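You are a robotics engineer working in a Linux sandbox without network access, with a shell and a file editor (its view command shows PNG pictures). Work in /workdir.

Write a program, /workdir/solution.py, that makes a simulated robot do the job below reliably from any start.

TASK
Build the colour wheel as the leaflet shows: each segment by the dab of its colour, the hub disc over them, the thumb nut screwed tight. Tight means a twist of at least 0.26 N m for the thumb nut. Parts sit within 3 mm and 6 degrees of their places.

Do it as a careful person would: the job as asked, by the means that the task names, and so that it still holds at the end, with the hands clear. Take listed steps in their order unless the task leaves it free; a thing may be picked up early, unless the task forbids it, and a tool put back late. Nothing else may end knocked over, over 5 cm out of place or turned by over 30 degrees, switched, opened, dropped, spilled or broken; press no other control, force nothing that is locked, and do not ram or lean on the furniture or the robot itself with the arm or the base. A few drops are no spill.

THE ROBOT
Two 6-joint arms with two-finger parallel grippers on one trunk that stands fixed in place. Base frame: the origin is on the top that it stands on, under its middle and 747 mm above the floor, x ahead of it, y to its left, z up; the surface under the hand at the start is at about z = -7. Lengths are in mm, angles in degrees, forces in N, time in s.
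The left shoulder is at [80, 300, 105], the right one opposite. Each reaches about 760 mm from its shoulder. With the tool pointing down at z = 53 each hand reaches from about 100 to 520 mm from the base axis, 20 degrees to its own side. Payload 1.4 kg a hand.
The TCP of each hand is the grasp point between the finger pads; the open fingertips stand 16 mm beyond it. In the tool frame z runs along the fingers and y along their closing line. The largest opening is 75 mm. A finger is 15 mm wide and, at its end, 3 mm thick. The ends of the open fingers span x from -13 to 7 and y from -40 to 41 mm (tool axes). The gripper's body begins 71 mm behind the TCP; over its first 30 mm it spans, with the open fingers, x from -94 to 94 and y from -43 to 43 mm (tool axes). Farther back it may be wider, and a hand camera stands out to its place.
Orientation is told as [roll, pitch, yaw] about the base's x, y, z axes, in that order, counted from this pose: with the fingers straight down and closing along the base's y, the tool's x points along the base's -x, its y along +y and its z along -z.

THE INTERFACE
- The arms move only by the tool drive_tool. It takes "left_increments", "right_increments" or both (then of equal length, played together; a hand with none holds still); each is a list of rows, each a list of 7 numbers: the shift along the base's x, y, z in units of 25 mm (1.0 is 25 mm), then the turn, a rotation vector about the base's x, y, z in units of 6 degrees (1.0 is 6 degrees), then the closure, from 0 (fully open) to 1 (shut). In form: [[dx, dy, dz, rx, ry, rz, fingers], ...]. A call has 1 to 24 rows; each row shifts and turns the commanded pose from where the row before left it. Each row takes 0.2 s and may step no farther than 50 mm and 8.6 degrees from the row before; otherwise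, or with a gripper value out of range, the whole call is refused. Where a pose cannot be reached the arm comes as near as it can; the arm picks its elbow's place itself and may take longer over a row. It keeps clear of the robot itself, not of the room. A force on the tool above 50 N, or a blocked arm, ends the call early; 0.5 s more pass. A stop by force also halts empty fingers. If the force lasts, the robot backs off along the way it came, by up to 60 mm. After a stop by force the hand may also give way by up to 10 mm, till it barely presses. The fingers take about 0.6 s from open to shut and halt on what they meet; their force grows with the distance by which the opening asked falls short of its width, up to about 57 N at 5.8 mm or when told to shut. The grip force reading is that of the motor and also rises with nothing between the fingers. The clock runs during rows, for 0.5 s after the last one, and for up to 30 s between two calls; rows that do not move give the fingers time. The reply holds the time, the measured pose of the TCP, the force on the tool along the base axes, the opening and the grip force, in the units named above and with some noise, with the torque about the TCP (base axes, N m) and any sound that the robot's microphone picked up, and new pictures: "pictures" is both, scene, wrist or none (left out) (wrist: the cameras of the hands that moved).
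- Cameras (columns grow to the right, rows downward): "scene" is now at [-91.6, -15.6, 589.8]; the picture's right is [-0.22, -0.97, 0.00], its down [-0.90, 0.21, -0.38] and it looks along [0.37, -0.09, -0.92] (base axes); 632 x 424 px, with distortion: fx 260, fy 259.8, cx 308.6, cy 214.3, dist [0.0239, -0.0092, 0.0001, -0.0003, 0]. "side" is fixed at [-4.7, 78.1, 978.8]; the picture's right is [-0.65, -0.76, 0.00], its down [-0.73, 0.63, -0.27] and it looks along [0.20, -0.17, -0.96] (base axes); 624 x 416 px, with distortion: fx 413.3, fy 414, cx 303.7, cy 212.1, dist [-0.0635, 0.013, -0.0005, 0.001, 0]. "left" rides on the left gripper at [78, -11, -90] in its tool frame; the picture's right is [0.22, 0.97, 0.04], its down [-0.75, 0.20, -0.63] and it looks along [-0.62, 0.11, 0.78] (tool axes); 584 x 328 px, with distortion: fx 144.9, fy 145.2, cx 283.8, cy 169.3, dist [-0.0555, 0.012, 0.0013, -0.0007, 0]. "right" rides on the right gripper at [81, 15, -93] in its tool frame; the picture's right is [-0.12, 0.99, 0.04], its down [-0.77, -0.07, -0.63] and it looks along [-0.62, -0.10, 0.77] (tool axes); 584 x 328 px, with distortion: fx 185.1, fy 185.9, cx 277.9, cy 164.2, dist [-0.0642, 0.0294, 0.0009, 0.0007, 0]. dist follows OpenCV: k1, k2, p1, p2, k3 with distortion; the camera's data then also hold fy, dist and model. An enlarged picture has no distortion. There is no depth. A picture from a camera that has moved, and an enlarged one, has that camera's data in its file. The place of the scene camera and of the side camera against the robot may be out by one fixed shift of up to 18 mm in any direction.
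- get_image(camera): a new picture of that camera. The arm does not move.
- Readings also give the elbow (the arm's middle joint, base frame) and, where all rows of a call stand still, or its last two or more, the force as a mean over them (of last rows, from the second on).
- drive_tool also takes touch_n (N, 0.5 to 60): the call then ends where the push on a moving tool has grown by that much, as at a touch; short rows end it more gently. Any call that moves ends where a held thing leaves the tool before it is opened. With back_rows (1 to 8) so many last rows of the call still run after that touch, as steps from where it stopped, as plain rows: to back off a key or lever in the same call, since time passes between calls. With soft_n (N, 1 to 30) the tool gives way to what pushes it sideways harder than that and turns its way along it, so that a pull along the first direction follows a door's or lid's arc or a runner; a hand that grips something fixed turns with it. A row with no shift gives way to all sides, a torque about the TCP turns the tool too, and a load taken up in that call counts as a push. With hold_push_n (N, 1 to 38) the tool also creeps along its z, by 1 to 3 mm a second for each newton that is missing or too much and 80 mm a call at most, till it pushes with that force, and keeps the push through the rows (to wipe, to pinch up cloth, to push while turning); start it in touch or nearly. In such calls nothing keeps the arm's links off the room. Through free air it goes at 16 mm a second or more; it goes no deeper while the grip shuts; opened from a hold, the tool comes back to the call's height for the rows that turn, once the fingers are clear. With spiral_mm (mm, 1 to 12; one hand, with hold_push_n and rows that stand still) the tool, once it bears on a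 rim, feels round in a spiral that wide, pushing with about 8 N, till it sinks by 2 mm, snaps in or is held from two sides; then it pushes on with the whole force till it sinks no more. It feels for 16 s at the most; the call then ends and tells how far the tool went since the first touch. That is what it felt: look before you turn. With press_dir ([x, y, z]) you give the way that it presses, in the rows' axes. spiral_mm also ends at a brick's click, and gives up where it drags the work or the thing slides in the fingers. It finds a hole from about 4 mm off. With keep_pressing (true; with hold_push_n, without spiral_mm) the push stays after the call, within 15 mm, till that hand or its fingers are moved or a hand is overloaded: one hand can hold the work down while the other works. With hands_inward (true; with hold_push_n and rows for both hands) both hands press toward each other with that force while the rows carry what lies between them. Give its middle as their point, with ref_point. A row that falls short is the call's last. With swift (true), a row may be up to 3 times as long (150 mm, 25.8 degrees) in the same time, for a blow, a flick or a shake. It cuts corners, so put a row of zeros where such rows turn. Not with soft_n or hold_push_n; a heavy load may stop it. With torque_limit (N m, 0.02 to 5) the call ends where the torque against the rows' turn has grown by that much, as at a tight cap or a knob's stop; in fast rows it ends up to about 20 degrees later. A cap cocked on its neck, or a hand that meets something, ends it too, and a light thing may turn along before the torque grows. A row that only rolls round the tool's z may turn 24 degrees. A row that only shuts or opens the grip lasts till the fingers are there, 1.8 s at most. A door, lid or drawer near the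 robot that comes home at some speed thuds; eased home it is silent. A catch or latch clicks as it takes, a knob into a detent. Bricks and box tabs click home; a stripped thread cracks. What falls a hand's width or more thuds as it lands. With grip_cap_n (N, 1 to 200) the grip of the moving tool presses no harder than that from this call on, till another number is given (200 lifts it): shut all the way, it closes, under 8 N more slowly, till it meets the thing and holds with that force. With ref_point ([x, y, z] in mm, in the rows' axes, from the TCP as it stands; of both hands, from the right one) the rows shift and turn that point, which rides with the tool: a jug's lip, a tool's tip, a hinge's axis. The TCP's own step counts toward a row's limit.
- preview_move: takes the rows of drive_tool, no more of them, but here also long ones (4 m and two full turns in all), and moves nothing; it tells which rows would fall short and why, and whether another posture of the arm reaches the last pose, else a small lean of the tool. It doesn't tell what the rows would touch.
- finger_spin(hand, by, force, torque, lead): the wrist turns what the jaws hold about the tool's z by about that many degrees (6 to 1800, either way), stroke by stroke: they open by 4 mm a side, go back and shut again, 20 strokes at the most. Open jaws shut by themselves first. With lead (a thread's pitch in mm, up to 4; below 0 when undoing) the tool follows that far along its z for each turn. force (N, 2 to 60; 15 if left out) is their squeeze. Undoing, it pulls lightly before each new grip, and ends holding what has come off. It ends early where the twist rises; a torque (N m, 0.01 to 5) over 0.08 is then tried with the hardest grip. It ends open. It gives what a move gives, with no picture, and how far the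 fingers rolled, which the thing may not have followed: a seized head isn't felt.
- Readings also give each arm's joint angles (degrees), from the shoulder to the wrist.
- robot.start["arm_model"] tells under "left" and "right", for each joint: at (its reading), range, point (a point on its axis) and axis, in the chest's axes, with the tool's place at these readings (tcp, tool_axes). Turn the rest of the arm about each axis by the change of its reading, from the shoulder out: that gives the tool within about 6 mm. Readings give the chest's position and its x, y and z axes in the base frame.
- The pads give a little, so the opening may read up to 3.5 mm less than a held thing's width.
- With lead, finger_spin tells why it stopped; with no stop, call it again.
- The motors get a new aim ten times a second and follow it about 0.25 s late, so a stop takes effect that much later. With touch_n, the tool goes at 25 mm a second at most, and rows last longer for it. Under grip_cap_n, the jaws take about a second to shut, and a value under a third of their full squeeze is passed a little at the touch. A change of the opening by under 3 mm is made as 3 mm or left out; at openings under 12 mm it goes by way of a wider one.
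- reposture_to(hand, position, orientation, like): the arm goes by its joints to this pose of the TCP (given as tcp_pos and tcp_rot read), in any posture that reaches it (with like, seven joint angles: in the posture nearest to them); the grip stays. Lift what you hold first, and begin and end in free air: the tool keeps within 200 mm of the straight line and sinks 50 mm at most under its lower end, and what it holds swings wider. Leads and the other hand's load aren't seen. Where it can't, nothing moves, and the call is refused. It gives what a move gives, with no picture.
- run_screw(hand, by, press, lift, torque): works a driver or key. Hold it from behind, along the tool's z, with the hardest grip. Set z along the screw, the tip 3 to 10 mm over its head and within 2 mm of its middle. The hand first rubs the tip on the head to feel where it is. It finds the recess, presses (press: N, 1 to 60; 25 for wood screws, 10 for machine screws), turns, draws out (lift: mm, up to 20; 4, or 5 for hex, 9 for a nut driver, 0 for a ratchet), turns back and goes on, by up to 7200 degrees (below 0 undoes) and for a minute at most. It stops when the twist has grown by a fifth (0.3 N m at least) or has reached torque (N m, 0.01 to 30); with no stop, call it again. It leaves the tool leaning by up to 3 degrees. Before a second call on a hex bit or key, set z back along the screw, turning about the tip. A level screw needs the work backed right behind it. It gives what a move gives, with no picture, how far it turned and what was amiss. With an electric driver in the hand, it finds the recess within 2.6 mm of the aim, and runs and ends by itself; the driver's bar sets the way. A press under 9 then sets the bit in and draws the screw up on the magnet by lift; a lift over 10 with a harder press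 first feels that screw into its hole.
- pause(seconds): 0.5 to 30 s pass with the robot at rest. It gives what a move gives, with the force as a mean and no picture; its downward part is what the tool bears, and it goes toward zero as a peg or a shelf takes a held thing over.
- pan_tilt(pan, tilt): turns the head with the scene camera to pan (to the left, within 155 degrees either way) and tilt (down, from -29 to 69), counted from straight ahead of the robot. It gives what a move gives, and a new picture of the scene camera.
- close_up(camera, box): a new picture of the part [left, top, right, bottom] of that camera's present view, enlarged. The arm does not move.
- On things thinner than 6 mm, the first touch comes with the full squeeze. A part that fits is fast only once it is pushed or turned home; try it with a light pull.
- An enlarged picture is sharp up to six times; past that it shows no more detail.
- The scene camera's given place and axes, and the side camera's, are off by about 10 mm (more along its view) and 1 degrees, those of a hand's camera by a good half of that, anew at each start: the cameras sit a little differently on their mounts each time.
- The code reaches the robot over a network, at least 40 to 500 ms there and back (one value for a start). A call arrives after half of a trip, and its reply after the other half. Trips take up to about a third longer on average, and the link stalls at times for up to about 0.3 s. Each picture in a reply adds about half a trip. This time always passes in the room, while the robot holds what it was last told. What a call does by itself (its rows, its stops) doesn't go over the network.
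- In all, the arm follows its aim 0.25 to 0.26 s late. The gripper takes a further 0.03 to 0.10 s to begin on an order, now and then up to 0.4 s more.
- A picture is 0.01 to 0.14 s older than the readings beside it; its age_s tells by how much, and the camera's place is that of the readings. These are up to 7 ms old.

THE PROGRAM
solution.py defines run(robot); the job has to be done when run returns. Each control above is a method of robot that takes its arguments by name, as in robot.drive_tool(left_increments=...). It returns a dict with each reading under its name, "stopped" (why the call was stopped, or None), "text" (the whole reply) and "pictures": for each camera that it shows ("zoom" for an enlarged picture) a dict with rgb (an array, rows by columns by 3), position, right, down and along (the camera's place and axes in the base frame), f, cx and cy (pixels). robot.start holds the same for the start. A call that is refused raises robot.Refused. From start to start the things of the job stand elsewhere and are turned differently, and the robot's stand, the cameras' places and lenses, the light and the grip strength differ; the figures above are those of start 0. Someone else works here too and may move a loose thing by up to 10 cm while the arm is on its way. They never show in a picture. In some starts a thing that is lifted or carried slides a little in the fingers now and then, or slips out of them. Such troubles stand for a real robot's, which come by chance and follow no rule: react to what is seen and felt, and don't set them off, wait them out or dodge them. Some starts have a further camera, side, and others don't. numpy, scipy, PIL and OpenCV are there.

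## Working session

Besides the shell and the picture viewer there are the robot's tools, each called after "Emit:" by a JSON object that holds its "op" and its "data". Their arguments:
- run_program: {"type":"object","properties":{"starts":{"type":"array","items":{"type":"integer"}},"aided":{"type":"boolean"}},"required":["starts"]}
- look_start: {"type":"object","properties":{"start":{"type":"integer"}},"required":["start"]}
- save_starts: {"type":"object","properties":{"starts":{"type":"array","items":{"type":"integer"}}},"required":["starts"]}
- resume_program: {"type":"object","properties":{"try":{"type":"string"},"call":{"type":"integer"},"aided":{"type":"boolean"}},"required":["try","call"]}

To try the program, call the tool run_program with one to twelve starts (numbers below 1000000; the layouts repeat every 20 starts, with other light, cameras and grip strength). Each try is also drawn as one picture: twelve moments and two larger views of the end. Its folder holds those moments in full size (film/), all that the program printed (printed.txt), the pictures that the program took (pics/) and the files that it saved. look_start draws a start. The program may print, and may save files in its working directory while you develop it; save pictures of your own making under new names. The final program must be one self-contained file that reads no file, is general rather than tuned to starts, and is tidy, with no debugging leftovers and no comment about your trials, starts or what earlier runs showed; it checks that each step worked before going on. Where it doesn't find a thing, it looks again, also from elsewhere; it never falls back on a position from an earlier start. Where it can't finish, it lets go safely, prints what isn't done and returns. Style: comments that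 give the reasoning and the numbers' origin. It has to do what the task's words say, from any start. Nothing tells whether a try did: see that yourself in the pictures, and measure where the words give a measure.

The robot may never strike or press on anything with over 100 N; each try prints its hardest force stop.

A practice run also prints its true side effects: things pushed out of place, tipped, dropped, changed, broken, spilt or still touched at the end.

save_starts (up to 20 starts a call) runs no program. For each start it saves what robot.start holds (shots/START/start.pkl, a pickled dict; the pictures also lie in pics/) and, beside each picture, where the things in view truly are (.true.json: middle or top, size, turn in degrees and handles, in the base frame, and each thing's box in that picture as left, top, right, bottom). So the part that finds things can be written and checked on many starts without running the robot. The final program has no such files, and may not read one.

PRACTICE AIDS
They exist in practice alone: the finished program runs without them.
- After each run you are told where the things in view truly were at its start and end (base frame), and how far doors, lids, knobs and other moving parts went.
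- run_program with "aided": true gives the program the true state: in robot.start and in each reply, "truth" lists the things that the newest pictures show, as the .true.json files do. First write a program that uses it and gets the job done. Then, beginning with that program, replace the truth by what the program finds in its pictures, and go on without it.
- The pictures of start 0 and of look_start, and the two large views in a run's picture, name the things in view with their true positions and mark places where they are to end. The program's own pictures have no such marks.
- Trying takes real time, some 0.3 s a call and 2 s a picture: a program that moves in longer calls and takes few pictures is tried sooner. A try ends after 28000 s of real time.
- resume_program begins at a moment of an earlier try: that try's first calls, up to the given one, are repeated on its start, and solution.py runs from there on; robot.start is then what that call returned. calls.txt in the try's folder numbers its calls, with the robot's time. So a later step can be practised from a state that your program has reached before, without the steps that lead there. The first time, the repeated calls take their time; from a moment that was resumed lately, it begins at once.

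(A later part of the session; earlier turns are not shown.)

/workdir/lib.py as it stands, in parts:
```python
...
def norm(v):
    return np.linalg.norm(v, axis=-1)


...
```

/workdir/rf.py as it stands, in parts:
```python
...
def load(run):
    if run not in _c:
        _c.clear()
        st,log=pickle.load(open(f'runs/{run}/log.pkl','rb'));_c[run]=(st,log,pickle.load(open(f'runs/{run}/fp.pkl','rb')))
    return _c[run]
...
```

```bash
cd /workdir && cat runs/018_start56/trace.txt
```

```text
0 153.2 0.0 25.9 nut -138.0 65.0 -97.0 -158.0
330 138.3 -0.03 25.9 nut -152.0 65.0 -97.0 -158.0
331 137.1 0.21 25.9 nut -153.0 65.0 -97.0 -158.0
332 133.8 0.22 25.9 nut -153.0 65.0 -97.0 -159.0
333 130.6 0.21 25.9 nut -154.0 65.0 -97.0 -159.0
334 127.5 0.25 25.9 nut -155.0 65.0 -97.0 -159.0
335 124.4 0.31 25.9 nut -157.0 65.0 -97.0 -159.0
336 121.3 0.29 25.9 nut -159.0 65.0 -98.0 -159.0
337 118.1 0.34 26.2 nut -160.0 65.0 -98.0 -159.0
338 114.7 0.43 26.2 nut -161.0 65.0 -98.0 -159.0
339 111.2 0.35 26.2 nut -161.0 65.0 -98.0 -159.0
340 107.3 0.28 26.2 nut -161.0 65.0 -98.0 -159.0
341 103.0 0.18 26.2 nut -161.0 65.0 -98.0 -159.0
342 98.7 0.11 26.2 nut -161.0 65.0 -98.0 -159.0
343 95.2 0.13 25.9 nut -161.0 65.0 -98.0 -159.0
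344 94.0 0.0 42.9 nut -161.0 65.0 -98.0 -159.0
345 153.0 -0.02 42.9 nut -161.0 65.0 -98.0 -159.0
346 153.0 0.0 42.9 nut -161.0 65.0 -98.0 -159.0
347 153.2 -0.04 42.9 nut -161.0 65.0 -98.0 -159.0
348 153.1 -0.02 26.2 nut -161.0 65.0 -98.0 -159.0
349 150.9 -0.19 26.2 nut -159.0 65.0 -95.0 -156.0
350 150.0 0.14 26.2 nut -159.0 65.0 -95.0 -156.0
351 146.6 0.1 26.2 nut -159.0 65.0 -95.0 -156.0
352 143.2 0.06 26.2 nut -159.0 65.0 -95.0 -157.0
353 139.9 0.16 25.9 nut -159.0 65.0 -95.0 -157.0
354 137.0 0.21 25.9 nut -160.0 65.0 -97.0 -158.0
355 133.9 0.24 25.9 nut -161.0 65.0 -98.0 -159.0
356 130.3 0.39 25.9 nut -162.0 65.0 -98.0 -159.0
357 126.4 0.23 25.9 nut -162.0 65.0 -98.0 -159.0
358 122.8 0.21 25.9 nut -162.0 65.0 -98.0 -159.0
359 119.8 0.23 25.9 nut -162.0 65.0 -98.0 -159.0
360 117.2 0.39 25.9 nut -162.0 65.0 -98.0 -159.0
361 113.8 0.4 26.2 nut -162.0 65.0 -98.0 -159.0
362 110.6 0.35 26.2 nut -163.0 65.0 -98.0 -159.0
363 107.6 0.04 42.2 nut -163.0 65.0 -98.0 -159.0
364 153.9 -0.03 42.2 nut -163.0 65.0 -98.0 -159.0
365 154.0 0.03 26.2 nut -163.0 65.0 -98.0 -159.0
366 152.8 -0.03 26.2 nut -162.0 65.0 -97.0 -158.0
367 151.8 0.21 26.2 nut -163.0 65.0 -97.0 -159.0
368 148.8 0.24 26.2 nut -163.0 65.0 -98.0 -159.0
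369 145.2 0.2 26.2 nut -163.0 65.0 -98.0 -159.0
370 141.3 0.05 26.2 nut -163.0 65.0 -98.0 -159.0
371 137.7 0.17 25.9 nut -163.0 65.0 -98.0 -159.0
372 134.6 0.2 25.9 nut -163.0 65.0 -98.0 -159.0
373 131.9 0.33 25.9 nut -163.0 65.0 -98.0 -159.0
374 128.4 0.3 25.9 nut -163.0 65.0 -98.0 -159.0
375 124.8 0.23 25.9 nut -164.0 65.0 -98.0 -159.0
376 121.1 0.19 25.9 nut -164.0 65.0 -98.0 -159.0
377 117.8 0.25 25.9 nut -164.0 65.0 -98.0 -159.0
378 114.7 0.36 25.9 nut -164.0 65.0 -98.0 -159.0
379 111.6 0.41 26.2 nut -164.0 65.0 -98.0 -159.0
spin 35.8 -0.02 41.0 nut -163.0 65.0 -96.0 -157.0
['clock: 681.0', 'fingers rolled: 62.0', 'strokes: 3', 'stopped: the twist at the wrist rose to the torque asked for']
spin 26.6 0.01 41.0 nut -165.0 65.0 -97.0 -158.0
['clock: 693.6', 'fingers rolled: 0.0', 'strokes: 2', 'stopped: the twist at the wrist rose to the torque asked for']
spin -67.2 0.03 74.6 nut -167.0 65.0 -96.0 -160.0
['clock: 766.2', 'fingers rolled: 62.0', 'strokes: 3']
```

```bash
cd /workdir && sed -n '/place_segment red/,/let_go red/p' runs/017_start53/trace.txt | grep -B1 -E "DOWN|part" | cut -c1-135 | uniq | grep -v '^--'; sed -n '/place_segment purple/,/let_go purple/p' runs/017_start48/trace.txt | grep -B1 -E "DOWN|part" | cut -c1-135 | uniq | grep -v '^--'; grep -h -A1 "DOWN" runs/017_*/trace.txt | grep -c DOWN; python3 - <<'EOF'
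import pickle,glob,numpy as np
for d in sorted(glob.glob('runs/017_*')):
    st,log=pickle.load(open(d+'/log.pkl','rb'))
    F=[(np.linalg.norm(r[s+'_force']).round(1),i+1) for i,(k,kw,r) in enumerate(log) if k=='drive_tool' for s in('left','right')]
    print(d[9:],[(float(a),b) for a,b in sorted(F)[-2:]],end='; ')
EOF
```

```text
[45]    move r 1 [ 0.6 -1.6 -0.3] [ 2.4 -1.5  0.3] F [-1.  -3.7 -1.4] T [ 5 -1 -4] op 12.2 35.1 q46 [ 84. -99.] True
[46]   part Segment 0.90 held [-1.8 -0.1 15.4] from start [ 0.2 -0.1 -0.2] [ 0.  -0.2 -0.1]
[47]    move r 1 [-2.   0.3 -3.5] [-0.5  0.4  0.3] F [2.7 4.1 0. ] T [-5 -2  7] op 12.2 35.0 q46 [ 73. -95.] True
[48]   part Segment 1.00 held [-1.5  0.2 15. ] from start [ 0.3  0.3 -0.4] [ 0.  -0.1  0.2]
[53]    move r 2 [ 3.2 -0.7  6.2] [-0.3 -1.8 -0.4] F [-2.3 -4.3 -1.7] T [ 6 -7 -3] op 12.2 34.6 q46 [ 77. -96.] True
[53] DOWN 5.1 [-1.8 -0.2  2.6][-0.1 -1.8 -0.4]
[54]    move r 4 [ 5.7 -0.4  7.6] [ 0.3 -2.1 -0.4] F [-1.  -2.4 -0.4] T [ 1 -5 -1] op 12.2 35.1 q46 [ 76. -96.] True
[54] DOWN 5.5 [-2.2  0.5  2.7][ 0.4 -2.  -0.4]
[56]    move r 1 [ 0.3 -0.2  6.7] [-0.  -1.4 -0.2] F [-1.1 -1.6  0. ] T [-4 -5 -2] op 12.2 35.2 q46 [ 77. -97.] True
[56] DOWN 4.3 [0.1 0.  2.4][ 0.1 -1.4 -0.2]
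[57]    move r 1 [-0.9  1.8 -3.1] [ 2.1 -1.   0.5] F [-2.1 -4.3 -3.1] T [ 0 -1 -1] op 12.2 34.5 q46 [ 85. -99.] True
[58]   part Segment 0.98 held [-1.5  0.1 14.9] from start [-0.1 -0.1 -0.1] [ 0.  -0.4 -0.4]
[59]    move r 1 [-1.6  0.6 -3.9] [-0.3  1.   0.6] F [2.  3.1 0. ] T [-2  3  7] op 12.2 35.0 q46 [ 73. -95.] True
[60]   part Segment 1.00 held [-1.3  0.4 14.5] from start [ 0.2  0.3 -0.4] [ 0.  -0.2  0.2]
[63]    move r 2 [ 4.3 -1.9  5.8] [-0.  -1.7 -0.4] F [-3.1 -5.6 -1.5] T [-2 -5 -7] op 12.2 34.7 q46 [ 76. -96.] True
[63] DOWN 4.6 [-0.7 -1.2  2.2][ 0.1 -1.7 -0.4]
[64]    move r 4 [ 5.6 -0.3  6.5] [-0.3 -2.  -0.4] F [ 0.  -2.  -0.6] T [ 2 -7 -1] op 12.2 34.4 q46 [ 76. -96.] True
[64] DOWN 4.4 [-2.4  0.3  1.6][-0.2 -2.  -0.4]
[66]    move r 1 [ 1.6 -0.8  5.7] [-0.8 -1.4 -0.2] F [-1.4 -1.2  0.3] T [-3 -9 -3] op 12.2 34.4 q46 [ 78. -96.] True
[66] DOWN 3.4 [ 1.4 -0.9  1.4][-0.7 -1.4 -0.2]
[166]    move r 1 [ 1.7 -1.2  2.4] [ 2.9 -2.4  0.1] F [-0.7 -1.9 -1.4] T [ 0 -4  1] op 12.1 37.9 q46 [84. 97.] True
[167]   part Segment 0.96 held [ 0.5 -0.2 16.3] from start [ 2.  -0.2  0.7] [ 0.   0.5 -0.3]
[168]    move r 1 [-0.7  0.6 -3.1] [-0.6  0.7  0.1] F [0.7 1.1 0.5] T [2 4 0] op 12.1 37.8 q46 [68. 98.] True
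[169]   part Segment 0.95 held [ 0.7 -0.2 16.1] from start [ 0.2 -0.  -0.2] [ 0.   0.  -0.1]
[173]    move r 2 [2.6 2.8 5.6] [ 1.5 -1.2  0. ] F [-1.1 -1.5 -1. ] T [ 5 -6 -1] op 12.1 37.9 q46 [75. 98.] True
[173] DOWN 4.5 [-1.1 -0.5  1.9][-0.1 -1.9  0. ]
[174]    move r 4 [3.8 4.9 5.9] [ 2.2 -1.1 -0.1] F [-0.8 -1.4 -0.4] T [ 6 -2 -1] op 12.1 38.1 q46 [74. 98.] True
[174] DOWN 4.1 [-1.5  0.1  0.7][ 0.4 -2.4 -0.1]
[176]    move r 1 [0.9 0.2 3.9] [ 0.8 -0.5 -0.1] F [-0.7 -1.5 -1.3] T [ 5  0 -1] op 12.1 38.0 q46 [77. 98.] True
[176] DOWN 1.4 [ 0.2 -0.5  0.1][ 0.1 -0.9 -0.1]
269
start17 [(6.0, 95), (6.0, 216)]; start46 [(6.0, 182), (7.4, 211)]; start48 [(5.5, 248), (6.5, 255)]; start49 [(6.5, 163), (6.5, 296)]; start50 [(5.6, 253), (6.0, 203)]; start51 [(5.4, 175), (5.7, 209)]; start52 [(5.9, 233), (8.4, 241)]; start53 [(6.8, 183), (7.7, 253)]; start54 [(5.2, 12), (5.2, 277)]; start55 [(5.9, 318), (6.1, 239)]; start56 [(5.7, 180), (6.8, 211)]; start57 [(5.3, 212), (5.3, 282)]; 
```

```bash
cd /workdir && ls && wc -l src/*.py && cat build.sh && cat src/a_geom.py src/b_shapes.py
```

```text
build.sh
crop.py
dv.py
g1.py
g2.py
g3.py
g4.py
g5.py
g6.py
g7.py
geo.py
lib.py
mont.py
ov.py
ovm.py
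pics
raw.py
rep.py
replay.py
rf.py
runs
s1.py
s10.py
s11.py
s12.py
s13.py
s2.py
s3.py
s4.py
s5.py
s6.py
s7.py
s8.py
s9.py
shots
solution.py
src
src_v1
src_v2
start0
state.py
summ.py
t1.py
t2.py
t3.py
t4.py
t5.py
t6.py
t7.py
t8.py
t9.py
trace.txt
tw.py
v1.py
v2.py
v3.py
   59 src/a_geom.py
  156 src/b_shapes.py
  312 src/c_vision.py
  223 src/d_arm.py
  485 src/e_job.py
   66 src/z_dev.py
 1301 total
cd /workdir; cat src/[0a-y]*.py > lib.py
if [ "$1" = final ]; then cp lib.py solution.py; elif [ -n "$1" ]; then cat lib.py src/z_$1.py > solution.py; fi
import contextlib
import copy

import cv2
import numpy as np
from scipy.optimize import least_squares
from scipy.spatial.transform import Rotation

# ---------------------------------------------------------------- poses
# A pose is a 4 x 4 matrix. Lengths are in mm and angles in degrees throughout.

UP = np.array([0.0, 0.0, 1.0])


def pose(shift=(0, 0, 0), turn=(0, 0, 0)):
    """Pose from a shift and a rotation vector."""
    out = np.eye(4)
    out[:3, :3] = cv2.Rodrigues(np.radians(np.asarray(turn, float)))[0]
    out[:3, 3] = shift
    return out


def yawed(angle):
    return pose(turn=(0, 0, angle))


def inv(p):
    return np.linalg.inv(p)


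def apply(p, points):
    return np.asarray(points, float) @ p[:3, :3].T + p[:3, 3]


def about(point, turn):
    """Rotation about a point."""
    return pose(point, turn) @ pose(-np.asarray(point, float))


def turn_of(p):
    return Rotation.from_matrix(p[:3, :3]).as_rotvec(degrees=True)


def yaw_of(p):
    return np.degrees(np.arctan2(p[1, 0] - p[0, 1], p[0, 0] + p[1, 1]))


def tilt_of(p):
    return np.degrees(np.arccos(np.clip(abs(p[2, 2]), 0, 1)))


def wrap(angle):
    return (angle + 180) % 360 - 180


def norm(v):
    return np.linalg.norm(v, axis=-1)


# ---------------------------------------------------------------- the kit's shapes
# Sizes are measured from enlarged pictures, for a frame 200 mm square. The whole kit
# differs from that by one factor, which the calibration finds.

COLOURS = ("red", "orange", "yellow", "green", "blue", "purple")  # the leaflet's order
DAB_ANGLE = {c: -60.0 * i for i, c in enumerate(COLOURS)}  # clockwise, as on the leaflet

# Frame: origin on the board under the stud, x toward the red dab.
BOARD_X, BOARD_Y, TABLE_Z = (-117.0, 176.0), 323.0, -20.0
FRAME_HALF, BASE_Z, FLOOR_Z, RIB_Z, RING_Z = 100.0, 17.0, 17.5, 25.0, 25.5
RING_IN, RING_OUT, RIB_HALF = 80.55, 98.5, 1.45
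DAB_R, DAB_ALONG, DAB_ACROSS, DAB_Z = 89.6, 12.0, 6.0, 25.8
BOSS_R, BOSS_Z, STUD_Z = 13.3, 29.7, 50.5
# Segment: origin on its underside at the middle of its arc's circle, x toward the arc.
SEG_R, SEG_THICK, SEG_CORNER, SEG_TIP = 79.25, 11.1, (69.5, 38.0), (13.9, 5.9)
KNOB_X, KNOB_R, KNOB_Z = 54.2, 6.95, 29.1
SEG_SEAT = 0.65  # this far out from the stud, a segment has even play all round
# Disc and nut: origin in the middle of the underside.
DISC_R, DISC_THICK, DISC_HOLE, DISC_REST = 26.3, 8.7, 4.7, 6.8
NUT_R, NUT_Z, COLLAR_R, COLLAR_Z = 14.3, 17.6, 8.5, 7.1  # NUT_Z: the head's upper edge


def arc(radius, z, n, centre=(0, 0), span=(0, 360), across=None):
    """Rows of point, tangent and outward normal along a level circle or ellipse."""
    a = np.radians(span[0] + (span[1] - span[0]) * (np.arange(n) + 0.5) / n)
    c, s, zero, ry = np.cos(a), np.sin(a), np.zeros(n), across or radius
    rows = np.c_[centre[0] + radius * c, centre[1] + ry * s, zero + z,
                 -radius * s, ry * c, zero, ry * c, radius * s, zero]
    rows[:, 3:] /= norm(rows[:, 3:6])[:, None]
    return rows


def line(a, b, z, n):
    """The same rows along a level line; outward is to its right."""
    a, b = np.array(a, float), np.array(b, float)
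    dx, dy = (b - a) / norm(b - a)
    points = a + np.outer((np.arange(n) + 0.5) / n, b - a)
    return np.c_[points, np.tile([z, dx, dy, 0, dy, -dx, 0], (n, 1))]


def flanks(radius, z0, z1, eye, n, centre=(0, 0)):
    """The same rows along the two side outlines of an upright cylinder."""
    to_eye = eye[:2] - centre
    graze = np.arccos(min(1.0, radius / norm(to_eye)))
    rows = []
    for a in np.arctan2(to_eye[1], to_eye[0]) + np.array([-graze, graze]):
        c, s = np.cos(a), np.sin(a)
        rows += [[centre[0] + radius * c, centre[1] + radius * s, z, 0, 0, 1, c, s, 0]
                 for z in np.linspace(z0, z1, n)]
    return np.array(rows)


def turned(rows, angle):
    return (rows.reshape(-1, 3) @ yawed(angle)[:3, :3].T).reshape(rows.shape)


def raised(rows, dz):
    return rows + np.r_[0, 0, dz, np.zeros(6)]


def facing(rows, eye):
    """How far the eye stands in front of the wall that belongs to each row."""
    return ((eye - rows[:, :3]) * rows[:, 6:]).sum(1)


def prism(foot, height, eye, shaded):
    """The edges at which a prism's colour ends, as the eye sees it, and its other edges.

    If its sides are `shaded`, only the top shows the colour."""
    front = facing(foot, eye)
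    top = raised(foot, height)
    if shaded:
        return top, foot[front > 0.25 * norm(eye)]
    return np.vstack([foot[front > 0], top[front <= 0]]), top[front > 0.25 * norm(eye)]


class Frame:
    """edges(eye) gives the edges where the colour changes, then all other sharp ones."""
    middle = np.array([0, 0, RING_Z])
    dabs = [turned(arc(DAB_ACROSS, DAB_Z, 20, (DAB_R, 0), across=DAB_ALONG), a)
            for a in DAB_ANGLE.values()]

    def edges(self, eye, shaded=False):
        rib = np.vstack([line((20, y), (74, y), RIB_Z, 7) for y in (-RIB_HALF, RIB_HALF)])
        corner = np.vstack([line((FRAME_HALF, y), (FRAME_HALF, 1.5 * y), BASE_Z, 4)
                            for y in (-64, 64)])
        others = [arc(RING_IN, RING_Z, 60), arc(RING_OUT, RING_Z, 72), arc(BOSS_R, BOSS_Z, 18)]
        others += [turned(rib, a) for a in range(30, 360, 60)]
        others += [turned(corner, a) for a in range(0, 360, 90)]
        return np.vstack(self.dabs), np.vstack(others)


class Segment:
    """A `sunk` one lies in the wheel, which hides the foot of its sides."""
    middle = np.array([50.0, 0, SEG_THICK])
    handle = np.array([KNOB_X, 0, SEG_THICK + 2.5])  # the lowest that the fingertips go
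    rest_z, width, waist = 0.0, 2 * KNOB_R, SEG_THICK / 2
    opening = width + 20
    look_alike = (0, 120, 240)  # it is nearly an equilateral triangle

    def __init__(self, sunk=False):
        self.sunk = sunk
        (cx, cy), (tx, ty) = SEG_CORNER, SEG_TIP
        half = np.degrees(np.arctan2(cy, cx))
        self.foot = np.vstack([line((tx, -ty), (cx, -cy), 0, 22),
                               arc(SEG_R, 0, 26, span=(-half, half)),
                               line((cx, cy), (tx, ty), 0, 22), line((tx, ty), (tx, -ty), 0, 4)])
        knob = arc(KNOB_R, SEG_THICK, 12, (KNOB_X, 0))
        self.solids = [np.vstack([self.foot, raised(self.foot, SEG_THICK)])[:, :3],
                       np.vstack([knob, raised(knob, KNOB_Z - SEG_THICK)])[:, :3]]

    def edges(self, eye, shaded=False):
        outline, inner = prism(self.foot, SEG_THICK, eye, shaded or self.sunk)
        root = arc(KNOB_R, SEG_THICK, 16, (KNOB_X, 0))
        knob = [root[facing(root, eye) > 0], flanks(KNOB_R, SEG_THICK + 2, KNOB_Z - 3, eye, 4, (KNOB_X, 0))]
        return outline, np.vstack(knob if self.sunk else knob + [inner])


class Disc:
    middle = np.array([0, 0, DISC_THICK / 2])
    handle = np.array([0, 0, 0.5])
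    rest_z, width, waist, look_alike = DISC_REST, 2 * DISC_R, DISC_THICK / 2, (0,)
    opening = width + 20
    foot = arc(DISC_R, 0, 60)
    solids = [np.vstack([foot, raised(foot, DISC_THICK)])[:, :3]]

    def edges(self, eye, shaded=False):
        outline, inner = prism(self.foot, DISC_THICK, eye, shaded)
        return outline, np.vstack([inner, arc(DISC_HOLE, DISC_THICK, 20)])


class Nut:
    middle = np.array([0, 0, (COLLAR_Z + NUT_Z) / 2])
    handle = np.array([0, 0, 4.0])
    rest_z, width, waist, look_alike = 0.0, 2 * NUT_R, (COLLAR_Z + NUT_Z) / 2, (0,)
    opening = width + 20
    foot = arc(NUT_R, COLLAR_Z, 48)
    solids = [np.vstack([arc(COLLAR_R, 0, 12), foot, raised(foot, NUT_Z - COLLAR_Z)])[:, :3]]

    def edges(self, eye, shaded=False):
        outline, inner = prism(self.foot, NUT_Z - COLLAR_Z, eye, shaded)
        return np.vstack([outline, flanks(NUT_R, COLLAR_Z + 2, NUT_Z - 2, eye, 3)]), inner


FRAME, SUNK = Frame(), Segment(sunk=True)
SHAPES = {**dict.fromkeys(COLOURS, Segment()), "disc": Disc(), "nut": Nut()}

# One finger in tool axes, as slices of z, span in x and thickness from its pad outward.
FINGER = np.array([[(x, y, z) for x in span for y in (0, thick)] for z, span, thick in
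                   ((16, (-6, 7), 3.5), (-5, (-20, 7), 8), (-20, (-30, 5), 17), (-60, (-55, -5), 35))])


def fingers(opening):
    return np.array([(FINGER + [0, opening / 2, 0]) * [1, side, 1] for side in (-1, 1)])
```

```bash
cd /workdir && cat src/c_vision.py
```

```text
# ---------------------------------------------------------------- seeing

def tint_of(rgb):
    """Colour without brightness, as a complex number: its angle is the hue.

    The 30 grey levels added to the sum keep the grain of dark places from counting."""
    r, g, b = np.moveaxis(np.asarray(rgb, np.float32), -1, 0)
    return ((2 * r - g - b) / np.sqrt(6) + 1j * (g - b) / np.sqrt(2)) / (r + g + b + 30)


def camera_pose(picture):
    out = pose(picture["position"])
    axes = np.array([picture["right"], picture["down"], picture["along"]]).T
    out[:3, :3] = Rotation.from_matrix(axes).as_matrix()
    return out


def sample(image, uv):
    """Values of an image at pixel positions (an array of one or two dimensions of them)."""
    grid = np.ascontiguousarray(uv.reshape(len(uv), -1, 2), np.float32)
    values = cv2.remap(image, grid, None, cv2.INTER_LINEAR, borderMode=cv2.BORDER_REPLICATE)
    return values.reshape(uv.shape[:-1] + image.shape[2:])


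class View:
    """An enlarged picture (so without distortion) and where its camera is believed to be."""

    def __init__(self, picture, place, size):
        self.rgb = cv2.GaussianBlur(np.asarray(picture["rgb"], np.float32), (0, 0), 0.7)
        self.tint = tint_of(cv2.GaussianBlur(self.rgb, (0, 0), 0.8))
        self.f, self.centre = picture["f"], np.array([picture["cx"], picture["cy"]])
        self.place, self.size = place, size
        self.clear = np.zeros(self.tint.shape, np.float32)  # 0 where something is in the way
        self.clear[3:-3, 3:-3] = 1

    def in_axes_of(self, thing):
        """The same view for poses that are given in the axes of a thing."""
        other = copy.copy(self)
        other.place = inv(thing) @ self.place
        return other

    def pixels(self, points):
        q = apply(inv(self.place), points)
        return self.centre + self.f * q[..., :2] / np.maximum(q[..., 2:], 1.0)

    def px_per_mm(self, point):
        return self.f / max(apply(inv(self.place), point)[2], 1.0)

    def on_level(self, uv, z):
        """The point at height z that a pixel shows."""
        ray = self.place[:3, :3] @ np.r_[(uv - self.centre) / self.f, 1]
        return self.place[:3, 3] + ray * (z - self.place[2, 3]) / ray[2]

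    def hull(self, points, grow=0):
        """Mask of what a convex solid covers, widened by some pixels."""
        mask = np.zeros(self.clear.shape, np.uint8)
        corners = cv2.convexHull(np.clip(self.pixels(points), -1e4, 1e4).round().astype(np.int32))
        cv2.fillConvexPoly(mask, corners, 1)
        if grow >= 1:
            cv2.polylines(mask, [corners], True, 1, int(2 * grow))
        return mask > 0

    def without(self, solids, margin=1.0):
        """The same view with some convex solids (the corners of each) masked out."""
        other = copy.copy(self)
        other.clear = self.clear.copy()
        for corners in solids:
            other.clear[self.hull(corners, 2 + margin * self.px_per_mm(corners.mean(0)))] = 0
        return other

    def edge_lines(self, rows, where):
        """The visible ones of a shape's edge rows: points, pixels and outward normals."""
        points = apply(where, rows[:, :3] * self.size)
        uv = self.pixels(points)
        along = self.pixels(points + 0.05 * rows[:, 3:6] @ where[:3, :3].T) - uv
        out = self.pixels(points + 0.05 * rows[:, 6:] @ where[:3, :3].T) - uv
        normal = along[:, ::-1] * [1, -1] / (norm(along)[:, None] + 1e-9)
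        normal *= np.where((normal * out).sum(1) < 0, -1, 1)[:, None]
        seen = sample(self.clear, uv) > 0.99
        return rows[seen, :3] * self.size, uv[seen], normal[seen]

    def nearest_edges(self, uv, normal, reach, likeness=None):
        """Offset along each normal to the likeliest edge within reach, and its weight.

        With `likeness`, only an edge across which that falls counts."""
        steps = np.arange(-np.ceil(reach) - 1.5, np.ceil(reach) + 1.6, 0.5)
        grid = uv[:, None] + normal[:, None] * steps[:, None]
        profile = sample(self.rgb, grid)
        slope = norm(profile[:, :-2] - profile[:, 2:])
        before, at, after = slope[:, :-2], slope[:, 1:-1], slope[:, 2:]
        steps, grid = steps[2:-2], grid[:, 2:-2]
        # Grain alone gives slopes of up to 3 grey levels a pixel.
        peak = (at >= before) & (at > after) & (at > 3) & (sample(self.clear, grid) > 0.99)
        weight = peak * np.clip(at / 9, 0, 1)
        if likeness is not None:
            fall = sample(likeness, grid - 4 * normal[:, None]) - sample(likeness, grid + 3 * normal[:, None])
            weight *= np.clip(2 * fall - 0.3, 0, 1)
        pick = (np.arange(len(uv)), (weight * np.sqrt(at) * np.exp(-(steps / reach) ** 2)).argmax(1))
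        bend = np.minimum(before[pick] - 2 * at[pick] + after[pick], -1e-9)
        return steps[pick[1]] + np.clip(0.25 * (before[pick] - after[pick]) / bend, -0.25, 0.25), weight[pick]


def fit_pose(view, shape, start, likeness, reach, doubt, expected=None, shaded=False):
    """Fit a shape's edges to the picture, beginning within `reach` mm of them.

    The first rounds follow the outline in `likeness` (high where the shape's colour is),
    which shadows and side faces don't disturb; the last ones take every sharp edge.
    `doubt` holds the spreads of shift and turn (base axes) about the expected pose.
    Returns the pose and the share of its outline that the picture bears out."""
    where, middle = start, shape.middle * view.size
    expected = start if expected is None else expected
    scale = view.px_per_mm(apply(start, middle))
    rounds = [(max(reach * scale * k, 2.5), True) for k in (1, 1, 0.6, 0.4, 0.25, 0.15)]
    rounds += [(2.0, False), (1.5, False), (1.5, False)]
    prior = np.diag(1 / np.asarray(doubt, float) ** 2)
    support = {}
    for pixels, by_colour in rounds:
        outline, others = shape.edges(apply(inv(where), view.place[:3, 3]) / view.size, shaded)
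        points, uv, normal = view.edge_lines(outline if by_colour else np.vstack([outline, others]), where)
        if len(points) < 12:
            return where, 0.0
        offset, weight = view.nearest_edges(uv, normal, pixels, likeness if by_colour else None)
        found = uv + normal * offset[:, None]
        spread = pixels / 4
        for _ in range(4):
            world, pivot = apply(where, points), apply(where, middle)
            uv = view.pixels(world)
            miss = ((found - uv) * normal).sum(1)
            by_shift = np.stack([((view.pixels(world + 0.01 * e) - uv) * normal).sum(1) / 0.01
                                 for e in np.eye(3)], 1)
            slopes = np.c_[by_shift, np.radians(np.cross(world - pivot, by_shift))]
            w = weight / (1 + (miss / spread) ** 2) / (2 * spread) ** 2
            drift = np.r_[pivot - apply(expected, middle), turn_of(where @ inv(expected))]
            step = np.linalg.solve((slopes.T * w) @ slopes + prior, (slopes.T * w) @ miss - prior @ drift)
            where = pose(step[:3]) @ about(pivot, step[3:]) @ where
        support[by_colour] = np.mean((weight > 0) & (np.abs(miss) < max(1.2, 0.6 * scale)))
    return where, float(np.sqrt(support[True] * support[False]))


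def search_pose(view, start, middle, points, merit, doubt, tries=3000):
    """The pose near `start` whose projected points have most merit (cross-entropy search)."""
    rng = np.random.default_rng(0)
    pivot = apply(start, middle * view.size)
    arms = apply(start, points * view.size) - pivot
    doubt = np.asarray(doubt, float)
    steps = rng.normal(size=(tries, 6)) * doubt
    for shrink in (0.4, 0.25, 0.15, 0.08, 0.04, 0):
        turns = Rotation.from_rotvec(steps[:, 3:], degrees=True).as_matrix()
        world = pivot + steps[:, None, :3] + arms @ turns.transpose(0, 2, 1)
        best = steps[np.argsort(-merit(view.pixels(world)))[:25]]
        steps = np.vstack([best, np.repeat(best, 24, 0) + rng.normal(size=(600, 6)) * doubt * shrink])
    return pose(best[0, :3]) @ about(pivot, best[0, 3:]) @ start


# Hues of the six paints against a neutral ground, as angles of tint_of.
PAINT_HUE = dict(zip(COLOURS, (-3, 22, 48, 140, 213, 280)))
CREAM = 0.012 + 0.02j  # the frame's tint in average light


def painted(view):
    """How much more colourful each pixel is than the frame's cream, 0 to 1."""
    return np.clip((np.abs(view.tint - CREAM) - 0.03) / 0.12, 0, 1).astype(np.float32)


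def search_frame(view, start, doubt, tries=12000):
    """Rough pose of the frame: each dab on its paint, with plain ring on both sides of it."""
    blur = 2.5 * view.px_per_mm(start[:3, 3])
    paint = painted(view)
    hue = np.degrees(np.angle(view.tint - CREAM))
    maps = [paint * np.exp(-(wrap(hue - PAINT_HUE[c]) / 25) ** 2) for c in COLOURS]
    bright = np.clip(view.rgb.mean(2) / np.percentile(view.rgb, 90) * 4 - 1.6, 0, 1)
    *maps, plain = [cv2.GaussianBlur((m * view.clear).astype(np.float32), (0, 0), blur)
                    for m in maps + [(1 - paint) * bright]]
    spots = [(DAB_R, 0), (DAB_R, -16), (DAB_R, 16), (DAB_R - 18, 0)]
    points = np.array([apply(yawed(DAB_ANGLE[c] + a), (r, 0, DAB_Z)) for c in COLOURS for r, a in spots])

    def merit(uv):
        ring = sample(plain, uv).reshape(len(uv), 6, 4)[:, :, 1:].mean(2)
        return sum(np.sqrt(sample(m, uv[:, 4 * i])) * ring[:, i] for i, m in enumerate(maps))

    return search_pose(view, start, FRAME.middle, points, merit, doubt, tries)


class Palette:
    """The colours as one camera shows them, learnt from the dabs and the board."""

    def __init__(self):
        self.samples = {}

    def learn(self, view, frame):
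        spots = {c: apply(yawed(a), [(DAB_R, y, DAB_Z) for y in (-6, 0, 6)]) for c, a in DAB_ANGLE.items()}
        spots["ring"] = arc(DAB_R, RING_Z, 12)[:, :3]
        spots["board"] = np.vstack([line((x, -110), (x, 110), 0, 15)[:, :3] for x in (125, 150)])
        for name, points in spots.items():
            uv = view.pixels(apply(frame, points * view.size))
            self.samples.setdefault(name, []).extend(sample(view.rgb, uv)[sample(view.clear, uv) > 0.99])

    def rgb(self, name):
        return np.median(self.samples[name], 0)

    def likeness(self, view, name):
        """How much each pixel looks like a part: 0 for the board, about 1 for the part."""
        ring, wood = tint_of(self.rgb("ring")), tint_of(self.rgb("board"))
        if name == "disc":  # dark grey; the wood tells the colour cast where the ring is burnt out
            dark = 3 - 4 * view.rgb.max(2) / self.rgb("ring").max()
            grey = 2 - np.abs(view.tint - (ring + wood - 0.056 - 0.057j) / 2) / 0.033
            return (np.clip(dark, 0, 1) * np.clip(grey, 0, 1)).astype(np.float32)
        paints = ("orange", "yellow") if name == "nut" else (name,)  # brass lies between these
        own = np.mean([tint_of(self.rgb(c)) for c in paints]) - ring
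        if name == "nut":
            own *= max(1.0, 0.22 / abs(own))  # bright light washes out the paint, but not the brass
        tint = (view.tint - ring) / own
        board = np.clip(((wood - ring) / own).real, 0, 0.7)
        # The warm paints are only some 22 degrees of hue apart. The cool ones are 65 apart,
        # and light off the wood turns the hue of their sides by 30.
        spread = 28 if name == "nut" else 14 if name in ("red", "orange", "yellow") else 42
        match = np.exp(-(np.angle(tint, deg=True) / spread) ** 4)
        return (np.clip((tint.real - board) / (1 - board), 0, 2.5) * match).astype(np.float32)


def top_only(view, likeness):
    """A part's likeness without its sides, which are much darker down in the wheel."""
    bright = view.rgb.max(2)
    top = np.average(bright, weights=(likeness > 0.5) + 1e-9)
    return (likeness * np.clip(5 * bright / top - 2.8, 0, 1)).astype(np.float32)


def find_part(view, shape, likeness, start, doubt, close=None):
    """Pose of a part near `start`, and how well the picture bears it out (0 to 1).

    With `close`, a fit within those narrower spreads is preferred as long as the picture
    bears it out nearly as well. Without, turns that look alike are tried too."""
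    rim = shape.foot[::2].copy()
    rim[:, 2] = shape.waist
    inside, outside = (rim[:, :3] + d * rim[:, 6:] for d in (-4, 5))
    free = np.array([1, 1, 1, 1, 1, 1 if shape.look_alike[1:] else 0.001])  # a round part shows no yaw
    # A hidden place speaks neither for the part nor much against it.
    soft = cv2.GaussianBlur(np.where(view.clear > 0, likeness, np.float32(0.3)), (0, 0),
                            2 * view.px_per_mm(apply(start, shape.middle)))

    def merit(uv):
        values = sample(soft, uv)
        return values[:, :len(rim)].mean(1) - values[:, len(rim):].mean(1)

    def seen_values(where, points):
        uv = view.pixels(apply(where, points * view.size))
        return sample(likeness, uv)[sample(view.clear, uv) > 0.5]

    def search(near, spread):
        return search_pose(view, near, shape.middle, np.vstack([inside, outside]), merit, free * spread, 1500)

    def fit(first, reach, spread, expected):
        # Shade and glare change how strong the colour is, so scale it to what this picture shows.
        own, ground = (seen_values(first, points) for points in (inside, outside))
        if min(len(own), len(ground)) < 0.3 * len(rim) or np.median(own) < np.median(ground) + 0.2:
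            return first, 0.0
        scaled = np.clip((likeness - np.median(ground)) / (np.median(own) - np.median(ground)), 0, 1)
        return best_of(fit_pose(view, shape, first, scaled, reach, free * spread, expected, shaded)
                       for shaded in (False, True))

    rough = search(start, doubt)
    if close:
        near, far = fit(start, 1.5, close, start), fit(rough, 4, doubt, start)
        return far if far[1] > near[1] + 0.1 else near
    pivot = shape.middle * view.size
    guesses = [search(rough @ about(pivot, angle * UP), np.minimum(doubt, 5)) for angle in shape.look_alike]
    return best_of(fit(guess, 4, doubt, start @ about(pivot, yaw_of(inv(start) @ guess) * UP))
                   for guess in guesses)


def best_of(finds):
    return max(finds, key=lambda find: find[1])


def spot_part(view, shape, likeness, area, count=3):
    """Pixels within the area (its corners) where a patch of the part's size stands out most."""
    radius = norm(shape.foot[:, :2] - shape.middle[:2]).min() * view.px_per_mm(area.mean(0))
    near, far = (cv2.GaussianBlur(likeness * view.clear, (0, 0), k * radius) for k in (0.5, 1.3))
    contrast = np.where(view.hull(area), near - 1.2 * far, -1).astype(np.float32)
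    for _ in range(count):
        pixel = cv2.minMaxLoc(contrast)[3]
        yield np.array(pixel)
        if cv2.circle(contrast, pixel, int(2 * radius), -1, cv2.FILLED).max() < 0.08:
            return


def find_fingertip(view, tool, tip):
    """Pixel of a fingertip that stands dark against the frame, or None.

    A patch along the finger is split into dark and light; the tip is the middle of
    the last 1.5 mm of the dark wedge that comes in from the hand's side."""
    centre, behind = view.pixels(apply(tool, [tip, tip - 10 * UP]))
    ahead = (centre - behind) / norm(centre - behind)
    axes = np.array([ahead, [-ahead[1], ahead[0]]]) * view.px_per_mm(apply(tool, tip))
    grey = view.rgb.max(2)
    for half, step in ((24, 0.3), (5, 0.08)):
        grid = np.moveaxis(np.mgrid[-half:half:step, -half:half:step], 0, -1)
        patch = sample(grey, centre + grid @ axes)
        rear = patch[:len(patch) // 8]
        low = np.percentile(rear, 8)
        level = low + (0.3 if half > 10 else 0.45) * (np.median(patch[len(patch) // 2:]) - low)
        dark = cv2.morphologyEx((patch < level).astype(np.uint8), cv2.MORPH_OPEN, np.ones((5, 5)))
        labels = cv2.connectedComponents(dark)[1]
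        counts = np.bincount(labels[0], minlength=2)[1:]
        wedge = grid[labels == 1 + counts.argmax()]
        if not counts.any() or wedge[:, 0].max() > half - 1:
            return None
        end = wedge[wedge[:, 0] > wedge[:, 0].max() - 1.5]
        centre = centre + end.mean(0) @ axes
    return centre if 1.5 < np.ptp(end[:, 1]) < 6 else None
```

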